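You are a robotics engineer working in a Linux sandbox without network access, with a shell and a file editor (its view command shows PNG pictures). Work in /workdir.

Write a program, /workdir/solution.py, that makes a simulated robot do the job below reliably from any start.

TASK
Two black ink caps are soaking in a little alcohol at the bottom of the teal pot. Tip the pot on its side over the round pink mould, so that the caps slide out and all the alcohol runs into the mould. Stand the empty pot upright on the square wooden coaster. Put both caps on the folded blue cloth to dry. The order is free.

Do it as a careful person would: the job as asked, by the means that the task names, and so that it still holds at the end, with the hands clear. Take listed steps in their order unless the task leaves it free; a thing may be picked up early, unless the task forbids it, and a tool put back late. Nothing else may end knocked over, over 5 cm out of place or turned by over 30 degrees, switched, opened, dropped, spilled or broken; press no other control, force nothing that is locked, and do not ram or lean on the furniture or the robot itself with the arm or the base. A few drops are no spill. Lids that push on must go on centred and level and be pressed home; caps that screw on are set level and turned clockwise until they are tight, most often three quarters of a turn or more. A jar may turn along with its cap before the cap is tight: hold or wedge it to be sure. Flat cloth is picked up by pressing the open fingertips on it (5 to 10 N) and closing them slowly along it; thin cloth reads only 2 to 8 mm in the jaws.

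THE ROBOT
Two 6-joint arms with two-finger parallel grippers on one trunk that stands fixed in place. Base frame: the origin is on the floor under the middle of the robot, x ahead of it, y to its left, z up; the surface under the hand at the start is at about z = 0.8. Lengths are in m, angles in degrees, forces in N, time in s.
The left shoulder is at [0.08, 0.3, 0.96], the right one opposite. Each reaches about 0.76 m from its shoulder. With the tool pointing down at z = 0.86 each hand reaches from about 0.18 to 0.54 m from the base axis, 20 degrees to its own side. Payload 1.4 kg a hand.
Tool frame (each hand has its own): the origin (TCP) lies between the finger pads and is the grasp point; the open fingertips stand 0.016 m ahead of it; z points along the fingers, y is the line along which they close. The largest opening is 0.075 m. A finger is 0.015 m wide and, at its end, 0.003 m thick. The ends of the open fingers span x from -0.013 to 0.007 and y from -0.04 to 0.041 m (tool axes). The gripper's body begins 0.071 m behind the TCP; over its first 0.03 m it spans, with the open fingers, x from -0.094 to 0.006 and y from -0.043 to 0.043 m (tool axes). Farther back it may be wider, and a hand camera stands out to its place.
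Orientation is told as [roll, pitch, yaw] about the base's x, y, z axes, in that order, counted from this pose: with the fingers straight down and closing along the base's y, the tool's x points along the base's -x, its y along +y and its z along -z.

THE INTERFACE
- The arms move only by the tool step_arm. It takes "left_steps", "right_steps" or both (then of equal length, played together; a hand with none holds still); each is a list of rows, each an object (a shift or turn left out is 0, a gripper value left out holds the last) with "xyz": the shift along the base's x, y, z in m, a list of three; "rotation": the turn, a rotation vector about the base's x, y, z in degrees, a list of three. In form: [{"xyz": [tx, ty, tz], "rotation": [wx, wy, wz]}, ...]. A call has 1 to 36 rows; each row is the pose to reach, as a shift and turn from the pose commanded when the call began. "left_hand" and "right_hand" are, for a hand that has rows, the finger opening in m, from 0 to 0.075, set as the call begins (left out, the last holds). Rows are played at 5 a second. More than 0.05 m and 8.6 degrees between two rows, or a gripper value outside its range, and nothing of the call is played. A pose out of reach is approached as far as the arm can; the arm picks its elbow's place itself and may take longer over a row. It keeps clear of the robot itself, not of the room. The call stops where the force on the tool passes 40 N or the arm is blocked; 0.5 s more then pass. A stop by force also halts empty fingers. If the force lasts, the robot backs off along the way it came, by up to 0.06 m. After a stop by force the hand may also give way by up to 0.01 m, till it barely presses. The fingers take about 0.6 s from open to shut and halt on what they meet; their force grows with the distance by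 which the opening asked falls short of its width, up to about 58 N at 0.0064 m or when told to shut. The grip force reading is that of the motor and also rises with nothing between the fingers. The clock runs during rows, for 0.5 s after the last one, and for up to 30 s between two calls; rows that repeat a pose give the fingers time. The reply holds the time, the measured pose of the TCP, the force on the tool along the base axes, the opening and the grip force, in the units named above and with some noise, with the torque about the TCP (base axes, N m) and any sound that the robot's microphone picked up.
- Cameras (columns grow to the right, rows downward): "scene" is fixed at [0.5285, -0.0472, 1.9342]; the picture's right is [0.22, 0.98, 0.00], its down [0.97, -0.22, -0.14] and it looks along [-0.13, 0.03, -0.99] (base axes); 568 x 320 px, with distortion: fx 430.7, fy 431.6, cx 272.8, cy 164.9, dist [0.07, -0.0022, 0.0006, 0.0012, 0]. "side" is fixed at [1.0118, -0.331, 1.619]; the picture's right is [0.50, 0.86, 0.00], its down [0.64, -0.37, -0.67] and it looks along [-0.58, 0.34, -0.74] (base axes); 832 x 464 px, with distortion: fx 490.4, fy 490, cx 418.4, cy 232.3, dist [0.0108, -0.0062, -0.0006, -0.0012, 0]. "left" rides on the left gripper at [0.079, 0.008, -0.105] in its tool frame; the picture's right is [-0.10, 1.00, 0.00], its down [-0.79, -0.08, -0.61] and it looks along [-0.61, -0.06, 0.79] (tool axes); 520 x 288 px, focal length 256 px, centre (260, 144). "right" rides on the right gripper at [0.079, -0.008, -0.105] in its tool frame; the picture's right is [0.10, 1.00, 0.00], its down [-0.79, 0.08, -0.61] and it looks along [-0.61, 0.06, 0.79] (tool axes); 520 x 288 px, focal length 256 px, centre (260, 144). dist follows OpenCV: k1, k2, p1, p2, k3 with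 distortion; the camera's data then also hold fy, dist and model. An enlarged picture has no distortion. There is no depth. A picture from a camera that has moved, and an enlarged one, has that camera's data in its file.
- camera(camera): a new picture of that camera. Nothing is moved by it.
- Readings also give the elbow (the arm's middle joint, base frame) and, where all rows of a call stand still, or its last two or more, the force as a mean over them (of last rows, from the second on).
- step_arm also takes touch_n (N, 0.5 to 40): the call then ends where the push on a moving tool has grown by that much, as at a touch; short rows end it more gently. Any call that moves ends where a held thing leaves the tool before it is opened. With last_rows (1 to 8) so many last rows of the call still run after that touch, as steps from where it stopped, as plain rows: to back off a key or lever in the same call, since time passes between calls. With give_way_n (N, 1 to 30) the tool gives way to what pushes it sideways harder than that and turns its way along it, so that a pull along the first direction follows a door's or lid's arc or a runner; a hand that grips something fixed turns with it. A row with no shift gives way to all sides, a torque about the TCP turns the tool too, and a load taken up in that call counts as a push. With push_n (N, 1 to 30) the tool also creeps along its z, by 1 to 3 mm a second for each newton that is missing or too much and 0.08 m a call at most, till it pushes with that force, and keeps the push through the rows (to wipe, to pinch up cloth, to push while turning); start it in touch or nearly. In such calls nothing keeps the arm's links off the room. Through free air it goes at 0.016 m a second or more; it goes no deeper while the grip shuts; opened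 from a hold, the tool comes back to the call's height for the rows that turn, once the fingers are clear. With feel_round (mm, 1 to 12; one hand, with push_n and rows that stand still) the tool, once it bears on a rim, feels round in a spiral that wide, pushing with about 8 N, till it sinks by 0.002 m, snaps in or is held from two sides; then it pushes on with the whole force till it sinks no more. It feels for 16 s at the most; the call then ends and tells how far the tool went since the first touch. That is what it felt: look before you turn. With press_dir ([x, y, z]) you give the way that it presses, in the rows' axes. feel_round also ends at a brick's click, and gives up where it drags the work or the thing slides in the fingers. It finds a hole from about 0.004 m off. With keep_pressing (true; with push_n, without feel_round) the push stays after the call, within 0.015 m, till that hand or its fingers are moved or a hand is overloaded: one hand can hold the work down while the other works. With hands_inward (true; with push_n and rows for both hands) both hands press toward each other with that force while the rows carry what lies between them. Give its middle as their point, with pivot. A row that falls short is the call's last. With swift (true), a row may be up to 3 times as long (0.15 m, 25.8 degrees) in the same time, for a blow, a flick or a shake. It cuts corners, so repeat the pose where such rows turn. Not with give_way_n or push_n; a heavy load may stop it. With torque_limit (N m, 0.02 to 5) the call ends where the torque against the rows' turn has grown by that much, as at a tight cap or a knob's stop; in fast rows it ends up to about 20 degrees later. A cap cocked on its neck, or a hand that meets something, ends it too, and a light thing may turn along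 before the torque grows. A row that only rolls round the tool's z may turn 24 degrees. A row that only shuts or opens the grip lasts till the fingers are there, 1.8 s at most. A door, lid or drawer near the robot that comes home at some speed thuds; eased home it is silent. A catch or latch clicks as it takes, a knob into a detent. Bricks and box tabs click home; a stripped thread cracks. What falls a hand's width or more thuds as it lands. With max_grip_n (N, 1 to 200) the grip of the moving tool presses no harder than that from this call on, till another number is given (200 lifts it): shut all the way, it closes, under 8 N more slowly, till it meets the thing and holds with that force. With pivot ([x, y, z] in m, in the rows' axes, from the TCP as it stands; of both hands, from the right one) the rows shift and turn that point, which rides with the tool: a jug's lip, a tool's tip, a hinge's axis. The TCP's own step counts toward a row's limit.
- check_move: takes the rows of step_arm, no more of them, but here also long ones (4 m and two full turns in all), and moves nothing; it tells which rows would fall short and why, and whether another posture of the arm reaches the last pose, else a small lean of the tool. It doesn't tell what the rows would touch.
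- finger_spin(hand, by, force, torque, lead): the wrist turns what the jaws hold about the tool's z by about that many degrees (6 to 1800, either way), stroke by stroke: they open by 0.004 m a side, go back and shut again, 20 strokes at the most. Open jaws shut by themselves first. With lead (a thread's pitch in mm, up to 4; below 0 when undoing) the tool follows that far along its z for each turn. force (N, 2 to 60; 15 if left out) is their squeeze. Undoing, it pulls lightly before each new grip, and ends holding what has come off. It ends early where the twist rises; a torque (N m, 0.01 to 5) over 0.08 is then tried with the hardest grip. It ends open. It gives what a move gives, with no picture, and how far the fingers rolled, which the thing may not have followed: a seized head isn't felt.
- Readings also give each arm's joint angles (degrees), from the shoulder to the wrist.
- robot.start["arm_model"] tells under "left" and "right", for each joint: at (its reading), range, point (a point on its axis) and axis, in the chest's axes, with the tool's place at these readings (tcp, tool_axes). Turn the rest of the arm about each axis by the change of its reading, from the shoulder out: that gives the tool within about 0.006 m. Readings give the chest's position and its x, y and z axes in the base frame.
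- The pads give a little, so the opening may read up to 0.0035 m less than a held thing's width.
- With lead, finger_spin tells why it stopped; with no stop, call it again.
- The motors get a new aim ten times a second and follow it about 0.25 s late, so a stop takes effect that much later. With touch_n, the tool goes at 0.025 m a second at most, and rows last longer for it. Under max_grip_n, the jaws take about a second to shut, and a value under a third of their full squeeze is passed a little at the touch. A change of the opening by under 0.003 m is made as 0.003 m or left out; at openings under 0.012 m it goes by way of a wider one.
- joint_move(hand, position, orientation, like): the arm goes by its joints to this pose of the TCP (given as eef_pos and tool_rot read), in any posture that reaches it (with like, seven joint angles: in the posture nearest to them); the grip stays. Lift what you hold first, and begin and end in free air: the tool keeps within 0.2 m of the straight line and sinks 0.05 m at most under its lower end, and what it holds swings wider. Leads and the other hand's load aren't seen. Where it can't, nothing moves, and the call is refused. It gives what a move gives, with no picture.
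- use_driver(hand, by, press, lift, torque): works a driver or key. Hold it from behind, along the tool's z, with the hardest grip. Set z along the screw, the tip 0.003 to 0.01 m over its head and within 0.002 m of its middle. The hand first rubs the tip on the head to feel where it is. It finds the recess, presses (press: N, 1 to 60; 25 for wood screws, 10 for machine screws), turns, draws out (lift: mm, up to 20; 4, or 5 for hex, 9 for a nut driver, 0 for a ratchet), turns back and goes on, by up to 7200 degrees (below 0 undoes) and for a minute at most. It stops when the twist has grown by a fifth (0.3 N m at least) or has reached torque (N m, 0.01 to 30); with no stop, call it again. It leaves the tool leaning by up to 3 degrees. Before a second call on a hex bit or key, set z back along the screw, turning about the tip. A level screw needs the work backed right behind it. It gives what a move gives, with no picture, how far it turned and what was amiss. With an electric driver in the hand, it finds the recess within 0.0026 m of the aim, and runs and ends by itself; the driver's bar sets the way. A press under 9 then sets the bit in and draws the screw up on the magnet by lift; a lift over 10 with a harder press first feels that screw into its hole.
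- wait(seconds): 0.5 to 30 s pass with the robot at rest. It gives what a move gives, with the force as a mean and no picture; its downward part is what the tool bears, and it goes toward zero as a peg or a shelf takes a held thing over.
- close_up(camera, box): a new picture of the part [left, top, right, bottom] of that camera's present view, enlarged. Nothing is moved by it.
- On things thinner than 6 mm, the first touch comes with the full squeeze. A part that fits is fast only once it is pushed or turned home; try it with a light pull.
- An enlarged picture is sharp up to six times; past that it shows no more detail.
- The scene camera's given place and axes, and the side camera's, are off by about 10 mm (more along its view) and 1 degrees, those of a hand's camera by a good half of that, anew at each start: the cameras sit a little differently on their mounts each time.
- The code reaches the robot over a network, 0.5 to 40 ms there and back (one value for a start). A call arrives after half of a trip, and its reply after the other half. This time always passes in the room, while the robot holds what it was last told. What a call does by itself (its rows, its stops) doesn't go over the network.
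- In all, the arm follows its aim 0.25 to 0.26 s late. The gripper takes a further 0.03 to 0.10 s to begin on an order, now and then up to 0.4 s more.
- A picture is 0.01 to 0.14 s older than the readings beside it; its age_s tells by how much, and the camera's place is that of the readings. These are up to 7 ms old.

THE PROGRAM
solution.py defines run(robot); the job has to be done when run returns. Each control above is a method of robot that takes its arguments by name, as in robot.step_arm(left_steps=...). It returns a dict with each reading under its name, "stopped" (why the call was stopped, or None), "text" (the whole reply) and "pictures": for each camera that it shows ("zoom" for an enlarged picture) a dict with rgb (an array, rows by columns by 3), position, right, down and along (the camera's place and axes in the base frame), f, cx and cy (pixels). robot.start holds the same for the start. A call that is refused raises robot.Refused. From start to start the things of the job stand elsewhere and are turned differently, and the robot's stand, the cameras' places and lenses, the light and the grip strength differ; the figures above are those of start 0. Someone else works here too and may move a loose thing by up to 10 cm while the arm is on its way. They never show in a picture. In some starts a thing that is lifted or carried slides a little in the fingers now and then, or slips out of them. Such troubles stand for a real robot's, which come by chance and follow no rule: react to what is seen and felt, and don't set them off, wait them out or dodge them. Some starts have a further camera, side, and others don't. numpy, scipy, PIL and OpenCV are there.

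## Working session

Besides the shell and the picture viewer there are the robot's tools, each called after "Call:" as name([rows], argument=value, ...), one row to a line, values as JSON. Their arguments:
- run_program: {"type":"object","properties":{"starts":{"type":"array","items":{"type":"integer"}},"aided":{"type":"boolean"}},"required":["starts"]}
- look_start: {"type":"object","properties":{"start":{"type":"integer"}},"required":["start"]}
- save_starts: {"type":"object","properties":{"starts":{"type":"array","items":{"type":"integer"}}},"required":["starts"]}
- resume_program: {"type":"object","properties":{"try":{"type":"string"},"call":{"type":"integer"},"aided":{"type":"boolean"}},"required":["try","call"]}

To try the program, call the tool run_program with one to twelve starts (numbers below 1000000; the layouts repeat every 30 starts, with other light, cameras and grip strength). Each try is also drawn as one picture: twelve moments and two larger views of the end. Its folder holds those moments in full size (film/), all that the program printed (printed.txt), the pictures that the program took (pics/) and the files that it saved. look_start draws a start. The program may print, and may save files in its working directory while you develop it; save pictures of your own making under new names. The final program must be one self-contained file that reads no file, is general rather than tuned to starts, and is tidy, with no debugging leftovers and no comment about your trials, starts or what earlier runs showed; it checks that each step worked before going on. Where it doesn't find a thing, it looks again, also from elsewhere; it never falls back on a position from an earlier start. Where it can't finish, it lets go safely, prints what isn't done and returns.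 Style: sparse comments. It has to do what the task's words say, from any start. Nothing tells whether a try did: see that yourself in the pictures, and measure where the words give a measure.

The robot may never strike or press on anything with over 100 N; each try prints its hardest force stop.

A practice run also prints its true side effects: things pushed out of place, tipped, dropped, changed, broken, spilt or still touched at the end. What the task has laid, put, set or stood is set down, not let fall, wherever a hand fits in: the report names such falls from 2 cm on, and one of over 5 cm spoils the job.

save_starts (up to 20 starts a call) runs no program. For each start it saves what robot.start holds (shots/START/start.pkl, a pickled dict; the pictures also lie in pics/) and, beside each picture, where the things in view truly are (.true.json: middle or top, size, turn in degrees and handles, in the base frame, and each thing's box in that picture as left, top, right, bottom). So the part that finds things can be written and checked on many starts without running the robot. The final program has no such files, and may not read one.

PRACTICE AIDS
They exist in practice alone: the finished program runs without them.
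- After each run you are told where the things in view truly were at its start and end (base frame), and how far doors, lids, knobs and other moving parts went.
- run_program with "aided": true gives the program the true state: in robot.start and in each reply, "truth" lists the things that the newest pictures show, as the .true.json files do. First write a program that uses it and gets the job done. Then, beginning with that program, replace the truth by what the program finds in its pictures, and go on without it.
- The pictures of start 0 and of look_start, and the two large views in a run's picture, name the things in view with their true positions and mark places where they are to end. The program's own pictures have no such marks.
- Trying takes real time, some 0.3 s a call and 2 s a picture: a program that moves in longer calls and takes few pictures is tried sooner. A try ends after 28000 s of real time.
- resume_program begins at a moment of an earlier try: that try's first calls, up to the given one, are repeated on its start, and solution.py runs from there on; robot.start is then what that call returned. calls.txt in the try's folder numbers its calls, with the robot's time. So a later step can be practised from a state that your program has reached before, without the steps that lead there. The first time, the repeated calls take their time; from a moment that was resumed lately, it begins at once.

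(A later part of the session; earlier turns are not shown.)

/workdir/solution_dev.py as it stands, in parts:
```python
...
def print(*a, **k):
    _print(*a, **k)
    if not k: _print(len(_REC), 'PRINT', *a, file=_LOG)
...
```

Call:
run_program(starts=[21,22,23,24,25,26,27,28,29,12], aided=true)

```text
start 21: the program ran to its end; ended at 392 s after 242 calls; force stops 0; side effects: none; picture: runs/016_start21/film.png
truly, at the start (base frame, m): tool pot middle [0.48, -0.05, 0.837], turned -90.0 degrees; coaster mould middle [0.397, 0.059, 0.807], turned -78.0 degrees; wooden coaster middle [0.498, -0.166, 0.806], turned -35.0 degrees; ink bottle cap middle [0.48, -0.063, 0.821], turned -90.0 degrees; folded cleaning cloth middle [0.429, 0.319, 0.81], turned -84.0 degrees; ink bottle cap middle [0.48, -0.037, 0.821], turned -90.0 degrees; ink bottle cap middle [0.615, -0.346, 0.873], turned -86.0 degrees; white ink bottle middle [0.615, -0.346, 0.843], turned -86.0 degrees; mixing cup middle [0.615, 0.37, 0.833], turned -94.0 degrees; ink bottle cap middle [0.611, -0.401, 0.873], turned -71.0 degrees; teal ink bottle middle [0.611, -0.401, 0.843], turned -71.0 degrees; ink bottle cap middle [0.611, -0.458, 0.873], turned -70.0 degrees; blue ink bottle middle [0.611, -0.458, 0.843], turned -70.0 degrees; mixing cup middle [0.625, 0.455, 0.833], turned -108.0 degrees; ink bottle cap middle [0.613, -0.519, 0.873], turned -89.0 degrees; red ink bottle middle [0.697, -0.373, 0.843], turned -89.0 degrees
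truly, at the end (base frame, m): tool pot middle [0.503, -0.163, 0.849], turned -107.0 degrees; coaster mould middle [0.396, 0.059, 0.807], turned -79.0 degrees; wooden coaster middle [0.498, -0.166, 0.806], turned -35.0 degrees; ink bottle cap middle [0.426, 0.342, 0.829], turned -94.0 degrees; folded cleaning cloth middle [0.429, 0.319, 0.81], turned -85.0 degrees; ink bottle cap middle [0.43, 0.284, 0.829], turned -142.0 degrees; ink bottle cap middle [0.611, -0.458, 0.873], turned -70.0 degrees; ink bottle cap middle [0.611, -0.401, 0.873], turned -71.0 degrees; ink bottle cap middle [0.613, -0.519, 0.873], turned -89.0 degrees; blue ink bottle middle [0.611, -0.458, 0.843], turned -70.0 degrees; teal ink bottle middle [0.611, -0.401, 0.843], turned -71.0 degrees; ink bottle cap middle [0.615, -0.346, 0.873], turned -86.0 degrees; ink bottle cap middle [0.612, -0.576, 0.873], turned -106.0 degrees; purple ink bottle middle [0.613, -0.519, 0.843], turned -89.0 degrees; mixing cup middle [0.615, 0.37, 0.833], turned -94.0 degrees; mixing cup middle [0.625, 0.455, 0.833], turned -108.0 degrees
truly, parts that move: drive socket turns from 0 (shut) to 360 (open) degrees: 0 at the start, 0 to 0 on the way, 0 at the end; turner switch turns from -12 (shut) to 12 (open) degrees: -12 at the start, -12 to -12 on the way, -12 at the end
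Done.

start 22: the program ran to its end; ended at 400 s after 247 calls; force stops 0; side effects: none; picture: runs/016_start22/film.png
truly, at the start (base frame, m): tool pot middle [0.48, -0.05, 0.837], turned -90.0 degrees; coaster mould middle [0.411, 0.068, 0.807], turned 112.0 degrees; wooden coaster middle [0.412, -0.222, 0.806], turned 29.0 degrees; ink bottle cap middle [0.48, -0.063, 0.821], turned -90.0 degrees; folded cleaning cloth middle [0.414, 0.399, 0.81], turned -15.0 degrees; ink bottle cap middle [0.615, -0.346, 0.873], turned -86.0 degrees; white ink bottle middle [0.615, -0.346, 0.843], turned -86.0 degrees; ink bottle cap middle [0.611, -0.401, 0.873], turned -71.0 degrees; mixing cup middle [0.615, 0.37, 0.833], turned -94.0 degrees; teal ink bottle middle [0.611, -0.401, 0.843], turned -71.0 degrees; ink bottle cap middle [0.611, -0.458, 0.873], turned -70.0 degrees; blue ink bottle middle [0.611, -0.458, 0.843], turned -70.0 degrees; mixing cup middle [0.625, 0.455, 0.833], turned -108.0 degrees; ink bottle cap middle [0.613, -0.519, 0.873], turned -89.0 degrees; purple ink bottle middle [0.613, -0.519, 0.843], turned -89.0 degrees; red ink bottle middle [0.697, -0.373, 0.843], turned -89.0 degrees
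truly, at the end (base frame, m): tool pot middle [0.416, -0.221, 0.849], turned -79.0 degrees; coaster mould middle [0.411, 0.068, 0.807], turned 112.0 degrees; wooden coaster middle [0.412, -0.222, 0.806], turned 29.0 degrees; ink bottle cap middle [0.414, 0.423, 0.829], turned -48.0 degrees; folded cleaning cloth middle [0.414, 0.399, 0.81], turned -15.0 degrees; ink bottle cap middle [0.413, 0.365, 0.829], turned -1.0 degrees; ink bottle cap middle [0.611, -0.458, 0.873], turned -70.0 degrees; ink bottle cap middle [0.611, -0.401, 0.873], turned -71.0 degrees; ink bottle cap middle [0.613, -0.519, 0.873], turned -89.0 degrees; blue ink bottle middle [0.611, -0.458, 0.843], turned -70.0 degrees; ink bottle cap middle [0.615, -0.346, 0.873], turned -86.0 degrees; teal ink bottle middle [0.611, -0.401, 0.843], turned -71.0 degrees; purple ink bottle middle [0.613, -0.519, 0.843], turned -89.0 degrees; ink bottle cap middle [0.612, -0.576, 0.873], turned -106.0 degrees; white ink bottle middle [0.615, -0.346, 0.843], turned -86.0 degrees; pink ink bottle middle [0.612, -0.576, 0.843], turned -106.0 degrees
truly, parts that move: drive socket turns from 0 (shut) to 360 (open) degrees: 0 at the start, 0 to 0 on the way, 0 at the end; turner switch turns from -12 (shut) to 12 (open) degrees: -12 at the start, -12 to -12 on the way, -12 at the end
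Done.

start 23: the program ran to its end; ended at 395 s after 247 calls; force stops 0; side effects: none; picture: runs/016_start23/film.png
truly, at the start (base frame, m): tool pot middle [0.53, -0.1, 0.837], turned -90.0 degrees; coaster mould middle [0.425, 0.021, 0.807], turned -168.0 degrees; wooden coaster middle [0.501, -0.282, 0.806], turned -137.0 degrees; ink bottle cap middle [0.53, -0.113, 0.821], turned -90.0 degrees; folded cleaning cloth middle [0.48, 0.259, 0.81], turned 81.0 degrees; ink bottle cap middle [0.53, -0.087, 0.821], turned -90.0 degrees; mixing cup middle [0.665, 0.32, 0.833], turned -94.0 degrees; ink bottle cap middle [0.665, -0.396, 0.873], turned -86.0 degrees; white ink bottle middle [0.665, -0.396, 0.843], turned -86.0 degrees; mixing cup middle [0.675, 0.405, 0.833], turned -108.0 degrees; ink bottle cap middle [0.661, -0.451, 0.873], turned -71.0 degrees; teal ink bottle middle [0.661, -0.451, 0.843], turned -71.0 degrees; ink bottle cap middle [0.661, -0.508, 0.873], turned -70.0 degrees; blue ink bottle middle [0.661, -0.508, 0.843], turned -70.0 degrees; red ink bottle middle [0.747, -0.423, 0.843], turned -89.0 degrees; ink bottle cap middle [0.663, -0.569, 0.873], turned -89.0 degrees
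truly, at the end (base frame, m): tool pot middle [0.506, -0.284, 0.849], turned -107.0 degrees; coaster mould middle [0.425, 0.021, 0.807], turned -168.0 degrees; wooden coaster middle [0.501, -0.282, 0.806], turned -137.0 degrees; ink bottle cap middle [0.489, 0.281, 0.829], turned -105.0 degrees; folded cleaning cloth middle [0.48, 0.259, 0.81], turned 81.0 degrees; ink bottle cap middle [0.47, 0.228, 0.829], turned -2.0 degrees; ink bottle cap middle [0.661, -0.451, 0.873], turned -71.0 degrees; ink bottle cap middle [0.661, -0.508, 0.873], turned -70.0 degrees; ink bottle cap middle [0.665, -0.396, 0.873], turned -86.0 degrees; teal ink bottle middle [0.661, -0.451, 0.843], turned -71.0 degrees; blue ink bottle middle [0.661, -0.508, 0.843], turned -70.0 degrees; ink bottle cap middle [0.663, -0.569, 0.873], turned -89.0 degrees; white ink bottle middle [0.665, -0.396, 0.843], turned -86.0 degrees; mixing cup middle [0.675, 0.405, 0.833], turned -108.0 degrees; purple ink bottle middle [0.663, -0.569, 0.843], turned -89.0 degrees; mixing cup middle [0.665, 0.32, 0.833], turned -94.0 degrees
truly, parts that move: drive socket turns from 0 (shut) to 360 (open) degrees: 0 at the start, 0 to 0 on the way, 0 at the end; turner switch turns from -12 (shut) to 12 (open) degrees: -12 at the start, -12 to -12 on the way, -12 at the end
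Done.

start 24: the program ran to its end; ended at 401 s after 251 calls; force stops 0; side effects: none; picture: runs/016_start24/film.png
truly, at the start (base frame, m): tool pot middle [0.48, -0.1, 0.837], turned -90.0 degrees; coaster mould middle [0.481, 0.014, 0.807], turned 96.0 degrees; wooden coaster middle [0.409, -0.234, 0.806], turned 93.0 degrees; ink bottle cap middle [0.48, -0.113, 0.821], turned -90.0 degrees; folded cleaning cloth middle [0.435, 0.227, 0.81], turned 125.0 degrees; ink bottle cap middle [0.48, -0.087, 0.821], turned -90.0 degrees; mixing cup middle [0.615, 0.32, 0.833], turned -94.0 degrees; ink bottle cap middle [0.615, -0.396, 0.873], turned -86.0 degrees; white ink bottle middle [0.615, -0.396, 0.843], turned -86.0 degrees; mixing cup middle [0.625, 0.405, 0.833], turned -108.0 degrees; ink bottle cap middle [0.611, -0.451, 0.873], turned -71.0 degrees; teal ink bottle middle [0.611, -0.451, 0.843], turned -71.0 degrees; ink bottle cap middle [0.611, -0.508, 0.873], turned -70.0 degrees; blue ink bottle middle [0.611, -0.508, 0.843], turned -70.0 degrees; red ink bottle middle [0.697, -0.423, 0.843], turned -89.0 degrees; ink bottle cap middle [0.613, -0.569, 0.873], turned -89.0 degrees
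truly, at the end (base frame, m): tool pot middle [0.411, -0.232, 0.849], turned -126.0 degrees; coaster mould middle [0.481, 0.014, 0.807], turned 96.0 degrees; wooden coaster middle [0.409, -0.234, 0.806], turned 93.0 degrees; ink bottle cap middle [0.433, 0.247, 0.829], turned -92.0 degrees; folded cleaning cloth middle [0.435, 0.227, 0.81], turned 125.0 degrees; ink bottle cap middle [0.447, 0.192, 0.829], turned 30.0 degrees; mixing cup middle [0.625, 0.405, 0.833], turned -108.0 degrees; ink bottle cap middle [0.611, -0.451, 0.873], turned -71.0 degrees; ink bottle cap middle [0.611, -0.508, 0.873], turned -70.0 degrees; mixing cup middle [0.615, 0.32, 0.833], turned -94.0 degrees; ink bottle cap middle [0.615, -0.396, 0.873], turned -86.0 degrees; teal ink bottle middle [0.611, -0.451, 0.843], turned -71.0 degrees; sponge middle [0.62, 0.56, 0.816]; blue ink bottle middle [0.611, -0.508, 0.843], turned -70.0 degrees; ink bottle cap middle [0.613, -0.569, 0.873], turned -89.0 degrees; white ink bottle middle [0.615, -0.396, 0.843], turned -86.0 degrees
truly, parts that move: drive socket turns from 0 (shut) to 360 (open) degrees: 0 at the start, 0 to 0 on the way, 0 at the end; turner switch turns from -12 (shut) to 12 (open) degrees: -12 at the start, -12 to -12 on the way, -12 at the end
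Done.

start 25: the program ran to its end; ended at 478 s after 282 calls; force stops 0; side effects: none; picture: runs/016_start25/film.png
truly, at the start (base frame, m): tool pot middle [0.43, -0.05, 0.837], turned -90.0 degrees; coaster mould middle [0.372, 0.083, 0.807], turned 81.0 degrees; wooden coaster middle [0.407, -0.166, 0.806], turned -74.0 degrees; ink bottle cap middle [0.43, -0.063, 0.821], turned -90.0 degrees; folded cleaning cloth middle [0.342, 0.338, 0.81], turned 90.0 degrees; ink bottle cap middle [0.43, -0.037, 0.821], turned -90.0 degrees; ink bottle cap middle [0.565, -0.346, 0.873], turned -86.0 degrees; white ink bottle middle [0.565, -0.346, 0.843], turned -86.0 degrees; mixing cup middle [0.565, 0.37, 0.833], turned -94.0 degrees; ink bottle cap middle [0.561, -0.401, 0.873], turned -71.0 degrees; teal ink bottle middle [0.561, -0.401, 0.843], turned -71.0 degrees; ink bottle cap middle [0.561, -0.458, 0.873], turned -70.0 degrees; blue ink bottle middle [0.561, -0.458, 0.843], turned -70.0 degrees; mixing cup middle [0.575, 0.455, 0.833], turned -108.0 degrees; red ink bottle middle [0.647, -0.373, 0.843], turned -89.0 degrees; ink bottle cap middle [0.563, -0.519, 0.873], turned -89.0 degrees
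truly, at the end (base frame, m): tool pot middle [0.409, -0.164, 0.849], turned -63.0 degrees; coaster mould middle [0.373, 0.084, 0.807], turned 81.0 degrees; wooden coaster middle [0.407, -0.166, 0.806], turned -74.0 degrees; ink bottle cap middle [0.342, 0.302, 0.829], turned -121.0 degrees; folded cleaning cloth middle [0.342, 0.338, 0.81], turned 90.0 degrees; ink bottle cap middle [0.342, 0.364, 0.829], turned 81.0 degrees; ink bottle cap middle [0.561, -0.458, 0.873], turned -70.0 degrees; ink bottle cap middle [0.561, -0.401, 0.873], turned -71.0 degrees; ink bottle cap middle [0.563, -0.519, 0.873], turned -89.0 degrees; mixing cup middle [0.565, 0.37, 0.833], turned -94.0 degrees; mixing cup middle [0.575, 0.455, 0.833], turned -108.0 degrees; blue ink bottle middle [0.561, -0.458, 0.843], turned -70.0 degrees; teal ink bottle middle [0.561, -0.401, 0.843], turned -71.0 degrees; ink bottle cap middle [0.565, -0.346, 0.873], turned -86.0 degrees; ink bottle cap middle [0.562, -0.576, 0.873], turned -106.0 degrees; purple ink bottle middle [0.563, -0.519, 0.843], turned -89.0 degrees
truly, parts that move: drive socket turns from 0 (shut) to 360 (open) degrees: 0 at the start, 0 to 0 on the way, 0 at the end; turner switch turns from -12 (shut) to 12 (open) degrees: -12 at the start, -12 to -12 on the way, -12 at the end
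Setback: something slipped out of the left hand.
Done.

start 26: the program ran to its end; ended at 397 s after 242 calls; force stops 0; side effects: none; picture: runs/016_start26/film.png
truly, at the start (base frame, m): tool pot middle [0.48, -0.05, 0.837], turned -90.0 degrees; coaster mould middle [0.395, 0.104, 0.807], turned 62.0 degrees; wooden coaster middle [0.392, -0.193, 0.806], turned -149.0 degrees; ink bottle cap middle [0.48, -0.063, 0.821], turned -90.0 degrees; folded cleaning cloth middle [0.379, 0.292, 0.81], turned 82.0 degrees; ink bottle cap middle [0.48, -0.037, 0.821], turned -90.0 degrees; ink bottle cap middle [0.615, -0.346, 0.873], turned -86.0 degrees; white ink bottle middle [0.615, -0.346, 0.843], turned -86.0 degrees; mixing cup middle [0.615, 0.37, 0.833], turned -94.0 degrees; ink bottle cap middle [0.611, -0.401, 0.873], turned -71.0 degrees; teal ink bottle middle [0.611, -0.401, 0.843], turned -71.0 degrees; ink bottle cap middle [0.611, -0.458, 0.873], turned -70.0 degrees; blue ink bottle middle [0.611, -0.458, 0.843], turned -70.0 degrees; mixing cup middle [0.625, 0.455, 0.833], turned -108.0 degrees; ink bottle cap middle [0.613, -0.519, 0.873], turned -89.0 degrees; purple ink bottle middle [0.613, -0.519, 0.843], turned -89.0 degrees
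truly, at the end (base frame, m): tool pot middle [0.392, -0.187, 0.849], turned -122.0 degrees; coaster mould middle [0.395, 0.104, 0.807], turned 62.0 degrees; wooden coaster middle [0.392, -0.193, 0.806], turned -149.0 degrees; ink bottle cap middle [0.389, 0.323, 0.829], turned -54.0 degrees; folded cleaning cloth middle [0.379, 0.292, 0.81], turned 82.0 degrees; ink bottle cap middle [0.379, 0.271, 0.829], turned 101.0 degrees; ink bottle cap middle [0.611, -0.458, 0.873], turned -70.0 degrees; mixing cup middle [0.615, 0.37, 0.833], turned -94.0 degrees; ink bottle cap middle [0.611, -0.401, 0.873], turned -71.0 degrees; mixing cup middle [0.625, 0.455, 0.833], turned -108.0 degrees; ink bottle cap middle [0.613, -0.519, 0.873], turned -89.0 degrees; blue ink bottle middle [0.611, -0.458, 0.843], turned -70.0 degrees; teal ink bottle middle [0.611, -0.401, 0.843], turned -71.0 degrees; ink bottle cap middle [0.615, -0.346, 0.873], turned -86.0 degrees; ink bottle cap middle [0.612, -0.576, 0.873], turned -106.0 degrees; purple ink bottle middle [0.613, -0.519, 0.843], turned -89.0 degrees
truly, parts that move: drive socket turns from 0 (shut) to 360 (open) degrees: 0 at the start, 0 to 0 on the way, 0 at the end; turner switch turns from -12 (shut) to 12 (open) degrees: -12 at the start, -12 to -12 on the way, -12 at the end
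Done.

start 27: the program ran to its end; ended at 418 s after 252 calls; force stops 0; side effects: none; picture: runs/016_start27/film.png
truly, at the start (base frame, m): tool pot middle [0.43, -0.05, 0.837], turned -90.0 degrees; coaster mould middle [0.479, 0.091, 0.807], turned -176.0 degrees; wooden coaster middle [0.456, -0.195, 0.806], turned 23.0 degrees; folded cleaning cloth middle [0.417, 0.284, 0.81], turned -177.0 degrees; ink bottle cap middle [0.43, -0.037, 0.821], turned -90.0 degrees; ink bottle cap middle [0.565, -0.346, 0.873], turned -86.0 degrees; white ink bottle middle [0.565, -0.346, 0.843], turned -86.0 degrees; mixing cup middle [0.565, 0.37, 0.833], turned -94.0 degrees; ink bottle cap middle [0.561, -0.401, 0.873], turned -71.0 degrees; teal ink bottle middle [0.561, -0.401, 0.843], turned -71.0 degrees; ink bottle cap middle [0.561, -0.458, 0.873], turned -70.0 degrees; blue ink bottle middle [0.561, -0.458, 0.843], turned -70.0 degrees; mixing cup middle [0.575, 0.455, 0.833], turned -108.0 degrees; red ink bottle middle [0.647, -0.373, 0.843], turned -89.0 degrees; ink bottle cap middle [0.563, -0.519, 0.873], turned -89.0 degrees; ink bottle cap middle [0.646, -0.429, 0.873], turned -69.0 degrees
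truly, at the end (base frame, m): tool pot middle [0.459, -0.194, 0.849], turned -112.0 degrees; coaster mould middle [0.479, 0.091, 0.807], turned -176.0 degrees; wooden coaster middle [0.456, -0.195, 0.806], turned 23.0 degrees; ink bottle cap middle [0.405, 0.306, 0.829], turned -157.0 degrees; folded cleaning cloth middle [0.417, 0.284, 0.81], turned -177.0 degrees; ink bottle cap middle [0.429, 0.254, 0.829], turned -32.0 degrees; ink bottle cap middle [0.561, -0.458, 0.873], turned -70.0 degrees; ink bottle cap middle [0.561, -0.401, 0.873], turned -71.0 degrees; mixing cup middle [0.565, 0.37, 0.833], turned -94.0 degrees; ink bottle cap middle [0.563, -0.519, 0.873], turned -89.0 degrees; mixing cup middle [0.575, 0.455, 0.833], turned -108.0 degrees; blue ink bottle middle [0.561, -0.458, 0.843], turned -70.0 degrees; teal ink bottle middle [0.561, -0.401, 0.843], turned -71.0 degrees; ink bottle cap middle [0.562, -0.576, 0.873], turned -106.0 degrees; ink bottle cap middle [0.565, -0.346, 0.873], turned -86.0 degrees; purple ink bottle middle [0.563, -0.519, 0.843], turned -89.0 degrees
truly, parts that move: drive socket turns from 0 (shut) to 360 (open) degrees: 0 at the start, 0 to 0 on the way, 0 at the end; turner switch turns from -12 (shut) to 12 (open) degrees: -12 at the start, -12 to -12 on the way, -12 at the end
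Done.

start 28: the program ran to its end; ended at 413 s after 246 calls; force stops 0; side effects: none; picture: runs/016_start28/film.png
truly, at the start (base frame, m): tool pot middle [0.53, -0.1, 0.837], turned -90.0 degrees; coaster mould middle [0.522, 0.025, 0.807], turned -52.0 degrees; wooden coaster middle [0.525, -0.274, 0.806], turned 3.0 degrees; ink bottle cap middle [0.53, -0.113, 0.821], turned -90.0 degrees; folded cleaning cloth middle [0.476, 0.294, 0.81], turned 161.0 degrees; ink bottle cap middle [0.53, -0.087, 0.821], turned -90.0 degrees; mixing cup middle [0.665, 0.32, 0.833], turned -94.0 degrees; ink bottle cap middle [0.665, -0.396, 0.873], turned -86.0 degrees; white ink bottle middle [0.665, -0.396, 0.843], turned -86.0 degrees; mixing cup middle [0.675, 0.405, 0.833], turned -108.0 degrees; ink bottle cap middle [0.661, -0.451, 0.873], turned -71.0 degrees; teal ink bottle middle [0.661, -0.451, 0.843], turned -71.0 degrees; ink bottle cap middle [0.661, -0.508, 0.873], turned -70.0 degrees; blue ink bottle middle [0.661, -0.508, 0.843], turned -70.0 degrees; red ink bottle middle [0.747, -0.423, 0.843], turned -89.0 degrees; ink bottle cap middle [0.663, -0.569, 0.873], turned -89.0 degrees
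truly, at the end (base frame, m): tool pot middle [0.526, -0.277, 0.849], turned -100.0 degrees; coaster mould middle [0.522, 0.025, 0.807], turned -52.0 degrees; wooden coaster middle [0.525, -0.274, 0.806], turned 3.0 degrees; ink bottle cap middle [0.498, 0.217, 0.829], turned -141.0 degrees; folded cleaning cloth middle [0.476, 0.294, 0.81], turned 161.0 degrees; ink bottle cap middle [0.438, 0.26, 0.829], turned -157.0 degrees; ink bottle cap middle [0.661, -0.451, 0.873], turned -71.0 degrees; ink bottle cap middle [0.661, -0.508, 0.873], turned -70.0 degrees; ink bottle cap middle [0.665, -0.396, 0.873], turned -86.0 degrees; mixing cup middle [0.675, 0.405, 0.833], turned -108.0 degrees; teal ink bottle middle [0.661, -0.451, 0.843], turned -71.0 degrees; blue ink bottle middle [0.661, -0.508, 0.843], turned -70.0 degrees; mixing cup middle [0.665, 0.32, 0.833], turned -94.0 degrees; ink bottle cap middle [0.663, -0.569, 0.873], turned -89.0 degrees; white ink bottle middle [0.665, -0.396, 0.843], turned -86.0 degrees; sponge middle [0.67, 0.56, 0.816]
truly, parts that move: drive socket turns from 0 (shut) to 360 (open) degrees: 0 at the start, 0 to 0 on the way, 0 at the end; turner switch turns from -12 (shut) to 12 (open) degrees: -12 at the start, -12 to -12 on the way, -12 at the end
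Setback: something slipped out of the left hand.
Done.

start 29: the program ran to its end; ended at 417 s after 262 calls; force stops 0; side effects: none; picture: runs/016_start29/film.png
truly, at the start (base frame, m): tool pot middle [0.43, -0.05, 0.837], turned -90.0 degrees; coaster mould middle [0.367, 0.068, 0.807], turned 2.0 degrees; wooden coaster middle [0.408, -0.28, 0.806], turned -125.0 degrees; folded cleaning cloth middle [0.366, 0.352, 0.81], turned 18.0 degrees; ink bottle cap middle [0.43, -0.037, 0.821], turned -90.0 degrees; ink bottle cap middle [0.565, -0.346, 0.873], turned -86.0 degrees; white ink bottle middle [0.565, -0.346, 0.843], turned -86.0 degrees; mixing cup middle [0.565, 0.37, 0.833], turned -94.0 degrees; ink bottle cap middle [0.561, -0.401, 0.873], turned -71.0 degrees; teal ink bottle middle [0.561, -0.401, 0.843], turned -71.0 degrees; ink bottle cap middle [0.561, -0.458, 0.873], turned -70.0 degrees; blue ink bottle middle [0.561, -0.458, 0.843], turned -70.0 degrees; mixing cup middle [0.575, 0.455, 0.833], turned -108.0 degrees; red ink bottle middle [0.647, -0.373, 0.843], turned -89.0 degrees; ink bottle cap middle [0.563, -0.519, 0.873], turned -89.0 degrees; purple ink bottle middle [0.563, -0.519, 0.843], turned -89.0 degrees
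truly, at the end (base frame, m): tool pot middle [0.41, -0.28, 0.849], turned -121.0 degrees; coaster mould middle [0.366, 0.069, 0.807], turned 1.0 degrees; wooden coaster middle [0.408, -0.28, 0.806], turned -125.0 degrees; ink bottle cap middle [0.351, 0.318, 0.829], turned 78.0 degrees; folded cleaning cloth middle [0.365, 0.352, 0.81], turned 19.0 degrees; ink bottle cap middle [0.367, 0.377, 0.829], turned -120.0 degrees; ink bottle cap middle [0.561, -0.458, 0.873], turned -70.0 degrees; ink bottle cap middle [0.561, -0.401, 0.873], turned -71.0 degrees; ink bottle cap middle [0.563, -0.519, 0.873], turned -89.0 degrees; blue ink bottle middle [0.561, -0.458, 0.843], turned -70.0 degrees; teal ink bottle middle [0.561, -0.401, 0.843], turned -71.0 degrees; ink bottle cap middle [0.565, -0.346, 0.873], turned -86.0 degrees; mixing cup middle [0.565, 0.37, 0.833], turned -94.0 degrees; mixing cup middle [0.575, 0.455, 0.833], turned -108.0 degrees; ink bottle cap middle [0.562, -0.576, 0.873], turned -106.0 degrees; purple ink bottle middle [0.563, -0.519, 0.843], turned -89.0 degrees
truly, parts that move: drive socket turns from 0 (shut) to 360 (open) degrees: 0 at the start, 0 to 0 on the way, 0 at the end; turner switch turns from -12 (shut) to 12 (open) degrees: -12 at the start, -12 to -12 on the way, -12 at the end
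Done.

start 12: the program ran to its end; ended at 417 s after 256 calls; force stops 0; side effects: none; picture: runs/016_start12/film.png
truly, at the start (base frame, m): tool pot middle [0.53, -0.05, 0.837], turned -90.0 degrees; coaster mould middle [0.556, 0.093, 0.807], turned -8.0 degrees; wooden coaster middle [0.52, -0.182, 0.806], turned -86.0 degrees; ink bottle cap middle [0.53, -0.063, 0.821], turned -90.0 degrees; folded cleaning cloth middle [0.477, 0.307, 0.81], turned 162.0 degrees; ink bottle cap middle [0.53, -0.037, 0.821], turned -90.0 degrees; ink bottle cap middle [0.665, -0.346, 0.873], turned -86.0 degrees; white ink bottle middle [0.665, -0.346, 0.843], turned -86.0 degrees; ink bottle cap middle [0.661, -0.401, 0.873], turned -71.0 degrees; mixing cup middle [0.665, 0.37, 0.833], turned -94.0 degrees; teal ink bottle middle [0.661, -0.401, 0.843], turned -71.0 degrees; ink bottle cap middle [0.661, -0.458, 0.873], turned -70.0 degrees; blue ink bottle middle [0.661, -0.458, 0.843], turned -70.0 degrees; mixing cup middle [0.675, 0.455, 0.833], turned -108.0 degrees; ink bottle cap middle [0.663, -0.519, 0.873], turned -89.0 degrees; purple ink bottle middle [0.663, -0.519, 0.843], turned -89.0 degrees
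truly, at the end (base frame, m): tool pot middle [0.525, -0.18, 0.849], turned -103.0 degrees; coaster mould middle [0.555, 0.093, 0.807], turned -9.0 degrees; wooden coaster middle [0.52, -0.182, 0.806], turned -86.0 degrees; ink bottle cap middle [0.464, 0.328, 0.829], turned -137.0 degrees; folded cleaning cloth middle [0.477, 0.307, 0.81], turned 162.0 degrees; ink bottle cap middle [0.475, 0.272, 0.829], turned 12.0 degrees; ink bottle cap middle [0.661, -0.458, 0.873], turned -70.0 degrees; mixing cup middle [0.665, 0.37, 0.833], turned -94.0 degrees; ink bottle cap middle [0.661, -0.401, 0.873], turned -71.0 degrees; mixing cup middle [0.675, 0.455, 0.833], turned -108.0 degrees; ink bottle cap middle [0.663, -0.519, 0.873], turned -89.0 degrees; blue ink bottle middle [0.661, -0.458, 0.843], turned -70.0 degrees; teal ink bottle middle [0.661, -0.401, 0.843], turned -71.0 degrees; ink bottle cap middle [0.665, -0.346, 0.873], turned -86.0 degrees; ink bottle cap middle [0.662, -0.576, 0.873], turned -106.0 degrees; purple ink bottle middle [0.663, -0.519, 0.843], turned -89.0 degrees
truly, parts that move: drive socket turns from 0 (shut) to 360 (open) degrees: 0 at the start, 0 to 0 on the way, 0 at the end; turner switch turns from -12 (shut) to 12 (open) degrees: -12 at the start, -12 to -12 on the way, -12 at the end
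Done.
```

```bash
cd /workdir && for s in 25 28; do echo "## $s"; grep -n "PRINT\|== cap\|grip\|SOUND\|caps \|pick cost\|hover" runs/016_start$s/log.txt | cut -c1-200; done; grep -c surprise runs/016_*/log.txt; grep -h "SOUND" runs/016_*/log.txt | cut -c1-120
```

```text
## 25
53:59 grip True 67.6 34.7
145:156 caps mould ['[387, 72, 814, 102, 105] true 105 d [-2.8  5.8  0.6]', '[355, 86, 812, 300, 105] true 105 d [-3.3  6.3 -0.9]'] of [[0.39, 0.066, 0.813], [0.358, 0.08, 0.813]]
146:156 == cap take 243.6
147:156 pick cost 6.7 room 4.7 open 0.034 [-35.  22. 116.  16.  -7.  29.] zrow [-0.44, 0.11, -0.89]
148:156 pick cost 0.2 room 7.3 open 0.034 [-38.  35.  95.  51.   0.  22.] zrow [0.02, 0.0, -1.0]
155:162 hover [354, 86, 812, 300, 105] true 105 d [-3.8  5.8 -0.9]
156:162 pick cost 0.4 room 6.6 open 0.034 [-38.  35.  95.  51.   0.  22.] zrow [0.02, 0.0, -1.0]
168:173 grip True 20.8 11.7
169:173 == cap lay 274.9
193:198 caps cloth ['[334, 370, 829, 342, 105] true 105 d [-8.2  6.  -0.4]'] of [[0.392, 0.067, 0.813], [0.342, 0.364, 0.829]]
199:204 caps mould ['[388, 73, 814, 100, 105] true 105 d [-4.   5.8  0.6]'] of [[0.392, 0.067, 0.813], [0.342, 0.364, 0.829]]
200:204 == cap take 333.1
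201:204 pick cost 6.9 room 4.9 open 0.034 [-35.  22. 116.  16.  -7.  29.] zrow [-0.44, 0.11, -0.89]
207:209 hover [387, 76, 814, 100, 105] true 105 d [-5.   8.8  0.6]
208:209 pick cost 5.5 room 5.2 open 0.034 [-34.  22. 116.  17. -10.  35.] zrow [-0.44, 0.11, -0.89]
219:219 grip True 20.4 16.4
220:219 == cap lay 362.1
225:223 PRINT Setback: something slipped out of the left hand.
240:238 caps mould ['[380, 126, 814, 122, 97] true 81 d [-3.4  8.4 -3.4]'] of [[0.383, 0.118, 0.817], [0.342, 0.364, 0.829]]
241:238 == cap take 401.8
242:238 pick cost 12.5 room 5.3 open 0.034 [-41.  32. 102.  40.  20.  20.] zrow [0.02, 0.36, -0.93]
246:241 hover [377, 126, 814, 130, 97] true 81 d [-6.4  7.9 -3.4]
247:241 pick cost 12.6 room 5.6 open 0.034 [-41.  33.  99.  43.  21.  14.] zrow [0.02, 0.36, -0.93]
259:252 grip True 21.5 10.3
260:252 == cap lay 430.0
286:278 caps cloth ['[337, 308, 824, 160, 105] true 105 d [-4.6  6.3 -4.9]', '[333, 369, 830, 342, 105] true 105 d [-9.1  5.3  0.6]'] of [[0.342, 0.302, 0.829], [0.342, 0.364, 0.829]]
291:282 PRINT Done.
## 28
55:58 grip True 67.5 34.3
146:155 caps mould ['[546, 63, 815, 240, 105] true 105 d [14.  12.   1.6]', '[526, 37, 813, 126, 101] true 105 d [ -5.5 -14.5   0.1]'] of [[0.512, 0.025, 0.813], [0.532, 0.051, 0.813]]
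147:155 == cap take 234.0
148:155 pick cost 11.5 room 3.3 open 0.034 [-33.  64.  43.  66.  35. -88.] zrow [-0.57, -0.1, -0.81]
149:155 pick cost 4.3 room 6.8 open 0.034 [-28.  56.  59.  43. -13.  29.] zrow [-0.44, 0.0, -0.9]
157:162 hover [525, 38, 813, 126, 101] true 105 d [ -6.5 -13.5   0.1]
158:162 pick cost 4.0 room 5.1 open 0.034 [-28.  55.  60.  43. -15.  33.] zrow [-0.44, 0.0, -0.9]
169:172 grip True 20.8 10.6
170:172 == cap lay 270.7
177:178 PRINT Setback: something slipped out of the left hand.
192:193 caps cloth ['[504, 229, 830, 132, 105] true 105 d [ 5.8 12.2  0.6]'] of [[0.498, 0.217, 0.829], [0.532, 0.051, 0.813]]
198:200 caps mould ['[545, 63, 816, 240, 105] true 105 d [13.3 12.3  2.6]'] of [[0.498, 0.217, 0.829], [0.532, 0.051, 0.813]]
199:200 == cap take 334.9
200:200 pick cost 5.5 room 5.4 open 0.024 [-32.  64.  44.  66.   1.  88.] zrow [0.02, 0.12, -0.99]
204:204 hover [546, 64, 816, 240, 105] true 105 d [13.8 12.8  2.6]
205:204 pick cost 5.4 room 5.4 open 0.024 [-32.  63.  45.  65.   1.  91.] zrow [0.02, 0.12, -0.99]
218:216 grip True 10.0 15.0
219:216 == cap lay 367.1
245:242 caps cloth ['[446, 270, 829, 304, 105] true 105 d [ 7.5 10.1 -0.4]', '[506, 229, 829, 130, 105] true 105 d [ 8.  12.1  0.1]'] of [[0.498, 0.217, 0.829], [0.438, 0.26, 0.829]]
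250:246 PRINT Done.
runs/016_start12/log.txt:0
runs/016_start21/log.txt:1
runs/016_start22/log.txt:1
runs/016_start23/log.txt:1
runs/016_start24/log.txt:0
runs/016_start25/log.txt:0
runs/016_start26/log.txt:1
runs/016_start27/log.txt:1
runs/016_start28/log.txt:2
runs/016_start29/log.txt:2
118    SOUND heard: thud
```

View /workdir/runs/016_start28/film.png

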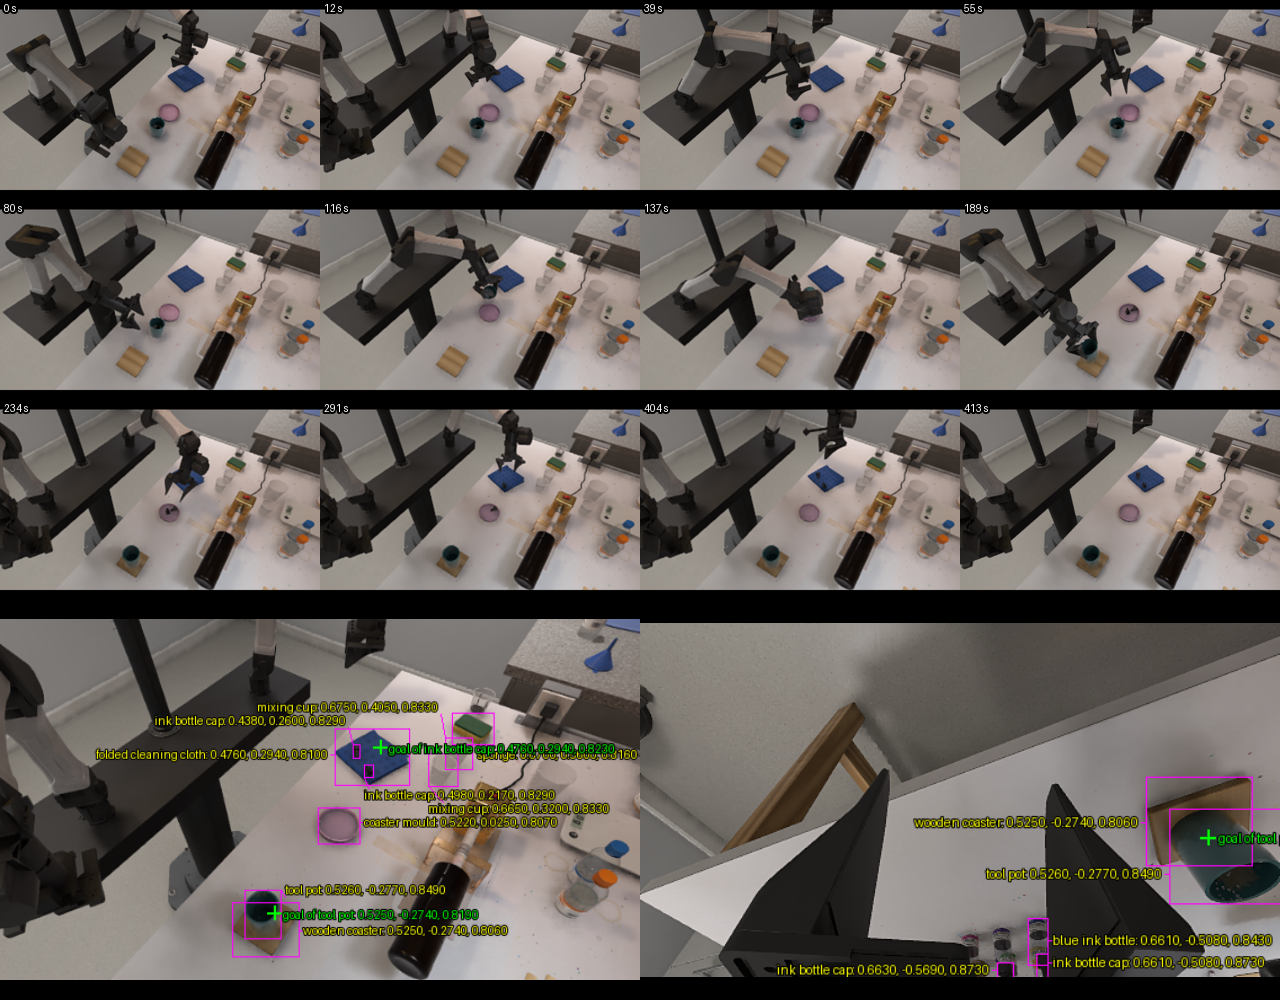

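```bash
cd /workdir && for f in $(grep -l "slipped" runs/01[0-9]_*/log.txt); do echo "## $f"; grep -n -B7 "slipped" $f | grep -v "look\|quality" | cut -c1-150 | awk 'NR<=16'; done 2>/dev/null | head -90; python3 - <<'E'
import pickle,glob
print([ (i,'side' in pickle.load(open(f'shots/{i}/start.pkl','rb'))['pictures']) for i in range(40) if 'side' not in pickle.load(open(f'shots/{i}/start.pkl','rb'))['pictures']])
E
```

```text
## runs/011_start4/log.txt
167-149    mv l 1 [399.5  42.2 822.5] err [ 0.4 -0.7 -1.3] 0.1 q [-38  43  81  48  -3  19] w 35.1 F [-0.9, 1.7, -1.0]
168-150    mv l 1 [397.8  43.6 822.9] err [-1.2  0.8 -0.9] 0.4 q [-38  43  81  49  -3  19] w 35.1 F [-2.2, 1.9, -0.8]
169-151    mv l 6 [397.9  43.7 823. ] err [0.1 0.1 0.1] 0.0 q [-38  43  81  49  -3  19] w 21.6 F [-2.8, 1.3, 0.7]
170-151 grip True 21.6 9.6
171-151 == cap lay 231.0
172-152    mv l 1 [396.7  45.5 828.2] err [-1.2  1.8 -6.1] 0.9 q [-38  43  80  51  -3  19] w 21.6 F [1.5, -1.8, -1.5]
173-153    STOPPED stopped in row 6 (left hand): the held thing left the tool; the commanded pose is now the measured one
174:153 PRINT Setback: something slipped out of the left hand.
--
211-181    mv l 1 [362.4  66.7 822.3] err [-0.7  0.8 -0.9] 0.5 q [-43  38  90  52   1  51] w 24.0 F [-0.6, 1.0, 0.2]
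212-182    mv l 1 [362.5  66.8 822.3] err [-0.5  0.9 -0.9] 0.4 q [-43  38  90  52   1  51] w 24.0 F [-0.4, 0.4, -0.3]
213-183    mv l 6 [361.7  66.8 823. ] err [-0.8  0.   0.7] 0.4 q [-43  38  90  53   0  51] w 16.5 F [2.1, -2.0, -0.3]
214-183 grip True 16.5 10.7
215-183 == cap lay 295.1
216-184    mv l 1 [359.5  69.1 825.2] err [-2.2  2.3 -9. ] 0.8 q [-43  38  90  54   0  51] w 16.5 F [0.2, 0.1, -2.9]
217-185    STOPPED stopped in row 3 (left hand): the held thing left the tool; the commanded pose is now the measured one
## runs/012_start15/log.txt
55-50 hold True p [ 1.2 -0.9 56.4] r [-0.8  3.  -0.3] tilt 2.7 (0, array([-1.3, -0.4,  1.9]), [0.8, 0.875])
56-50 == pour 94.4
57-50 plan [[0.0, 135.0, -25.0], [42.0, 145.0, -25.0], [72.0, 145.0, -11.25], [93.0, 146.25, -8.75], [115.0, 155.0, 0.0], [127.0, 155.0, 0.0]] 25.4
58-50 == carry 94.4
59-51    mv r 1 [524.3 -52.9 862. ] err [ -7.2  -3.5 -24.3] 3.2 q [ 28  30 112 -19  -1   0] w 67.5 F [0.0, -1.5, -5.2]
60-52    mv r 1 [527.  -51.2 877. ] err [-4.5 -1.8 -9.4] 1.9 q [ 28  29 112 -18  -1   0] w 67.5 F [-0.5, -0.8, -5.5]
61-53    STOPPED stopped in row 3 (right hand): the held thing left the tool; the commanded pose is now the measured one
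62:53 PRINT Setback: something slipped out of the right hand.
--
96-80 plan [[0.0, 135.0, -25.0], [42.0, 145.0, -25.0], [72.0, 146.25, -10.0], [93.0, 151.25, -3.75], [115.0, 155.0, 0.0], [127.0, 155.0, 0.0]] 26.5
97-80 == carry 149.1
98-81    mv r 1 [528.5 -53.6 862.9] err [ -5.8  -3.4 -23.7] 3.0 q [ 28  31 111 -18   0   0] w 67.2 F [0.1, -0.3, -5.0]
99-82    mv r 1 [530.1 -50.9 877.3] err [-4.2 -0.7 -9.2] 2.2 q [ 28  29 110 -17   0  -1] w 67.2 F [-1.3, -0.9, -5.1]
100-83    mv r 1 [534.3 -49.1 888.6] err [-0.   1.1  2.1] 0.3 q [ 28  28 110 -18   0  -1] w 67.2 F [3.5, 0.5, -2.7]
101-84    mv r 1 [511.9 -14.  899.5] err [ 1.2  0.6 13. ] 2.8 q [ 25  29 107 -13  28 -15] w 67.2 F [-5.4, -2.0, -2.3]
102-85    STOPPED stopped in row 6 (right hand): the held thing left the tool; the commanded pose is now the measured one
## runs/016_start25/log.txt
218-219    mv l 6 [386.8  72.3 827. ] err [ 2.2 -1.9  0.3] 0.6 q [-34  22 116  17 -11  36] w 20.4 F [-1.8, 1.3, 0.0]
219-219 grip True 20.4 16.4
220-219 == cap lay 362.1
221-220    mv l 1 [383.6  74.2 829.5] err [-3.2  1.9 -8.7] 1.1 q [-34  22 115  19 -11  36] w 20.4 F [-0.5, 0.0, -1.8]
222-221    mv l 1 [386.7  71.6 850. ] err [-0.1 -0.7  0.6] 0.1 q [-34  20 114  22 -11  36] w 20.6 F [0.9, -0.4, -2.1]
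223-222    mv l 1 [386.4  72.1 859.9] err [-0.4 -0.2 -0.8] 0.1 q [-34  19 113  24 -11  36] w 20.6 F [0.6, -0.3, -2.6]
224-223    STOPPED stopped in row 5 (left hand): the held thing left the tool; the commanded pose is now the measured one
225:223 PRINT Setback: something slipped out of the left hand.
## runs/016_start28/log.txt
170-172 == cap lay 270.7
171-173    mv l 1 [528.1  34.1 829.2] err [-1.6  0.9 -6.7] 0.7 q [-27  56  58  46 -15  33] w 20.8 F [-4.6, 2.0, -0.6]
172-174    mv l 1 [529.   33.5 840.6] err [-0.8  0.4 -6.6] 0.8 q [-27  55  56  48 -15  33] w 20.8 F [4.0, -1.6, -1.0]
173-175    mv l 1 [529.4  33.8 855. ] err [-0.4  0.7 -3.5] 0.3 q [-27  54  54  50 -15  33] w 20.8 F [0.9, -1.7, -1.9]
174-176    mv l 1 [521.4 104.1 861.2] err [ 0.  -3.2  5.3] 0.4 q [-21  43  73  43 -16  35] w 20.8 F [6.8, -3.0, -0.2]
175-177    mv l 1 [514.2 180.5 858.7] err [ 1.  -0.2  1.9] 0.2 q [-12  37  84  40 -17  39] w 20.5 F [5.1, -1.8, -0.7]
176-178    STOPPED stopped in row 5 (left hand): the held thing left the tool; the commanded pose is now the measured one
177:178 PRINT Setback: something slipped out of the left hand.
[]
```

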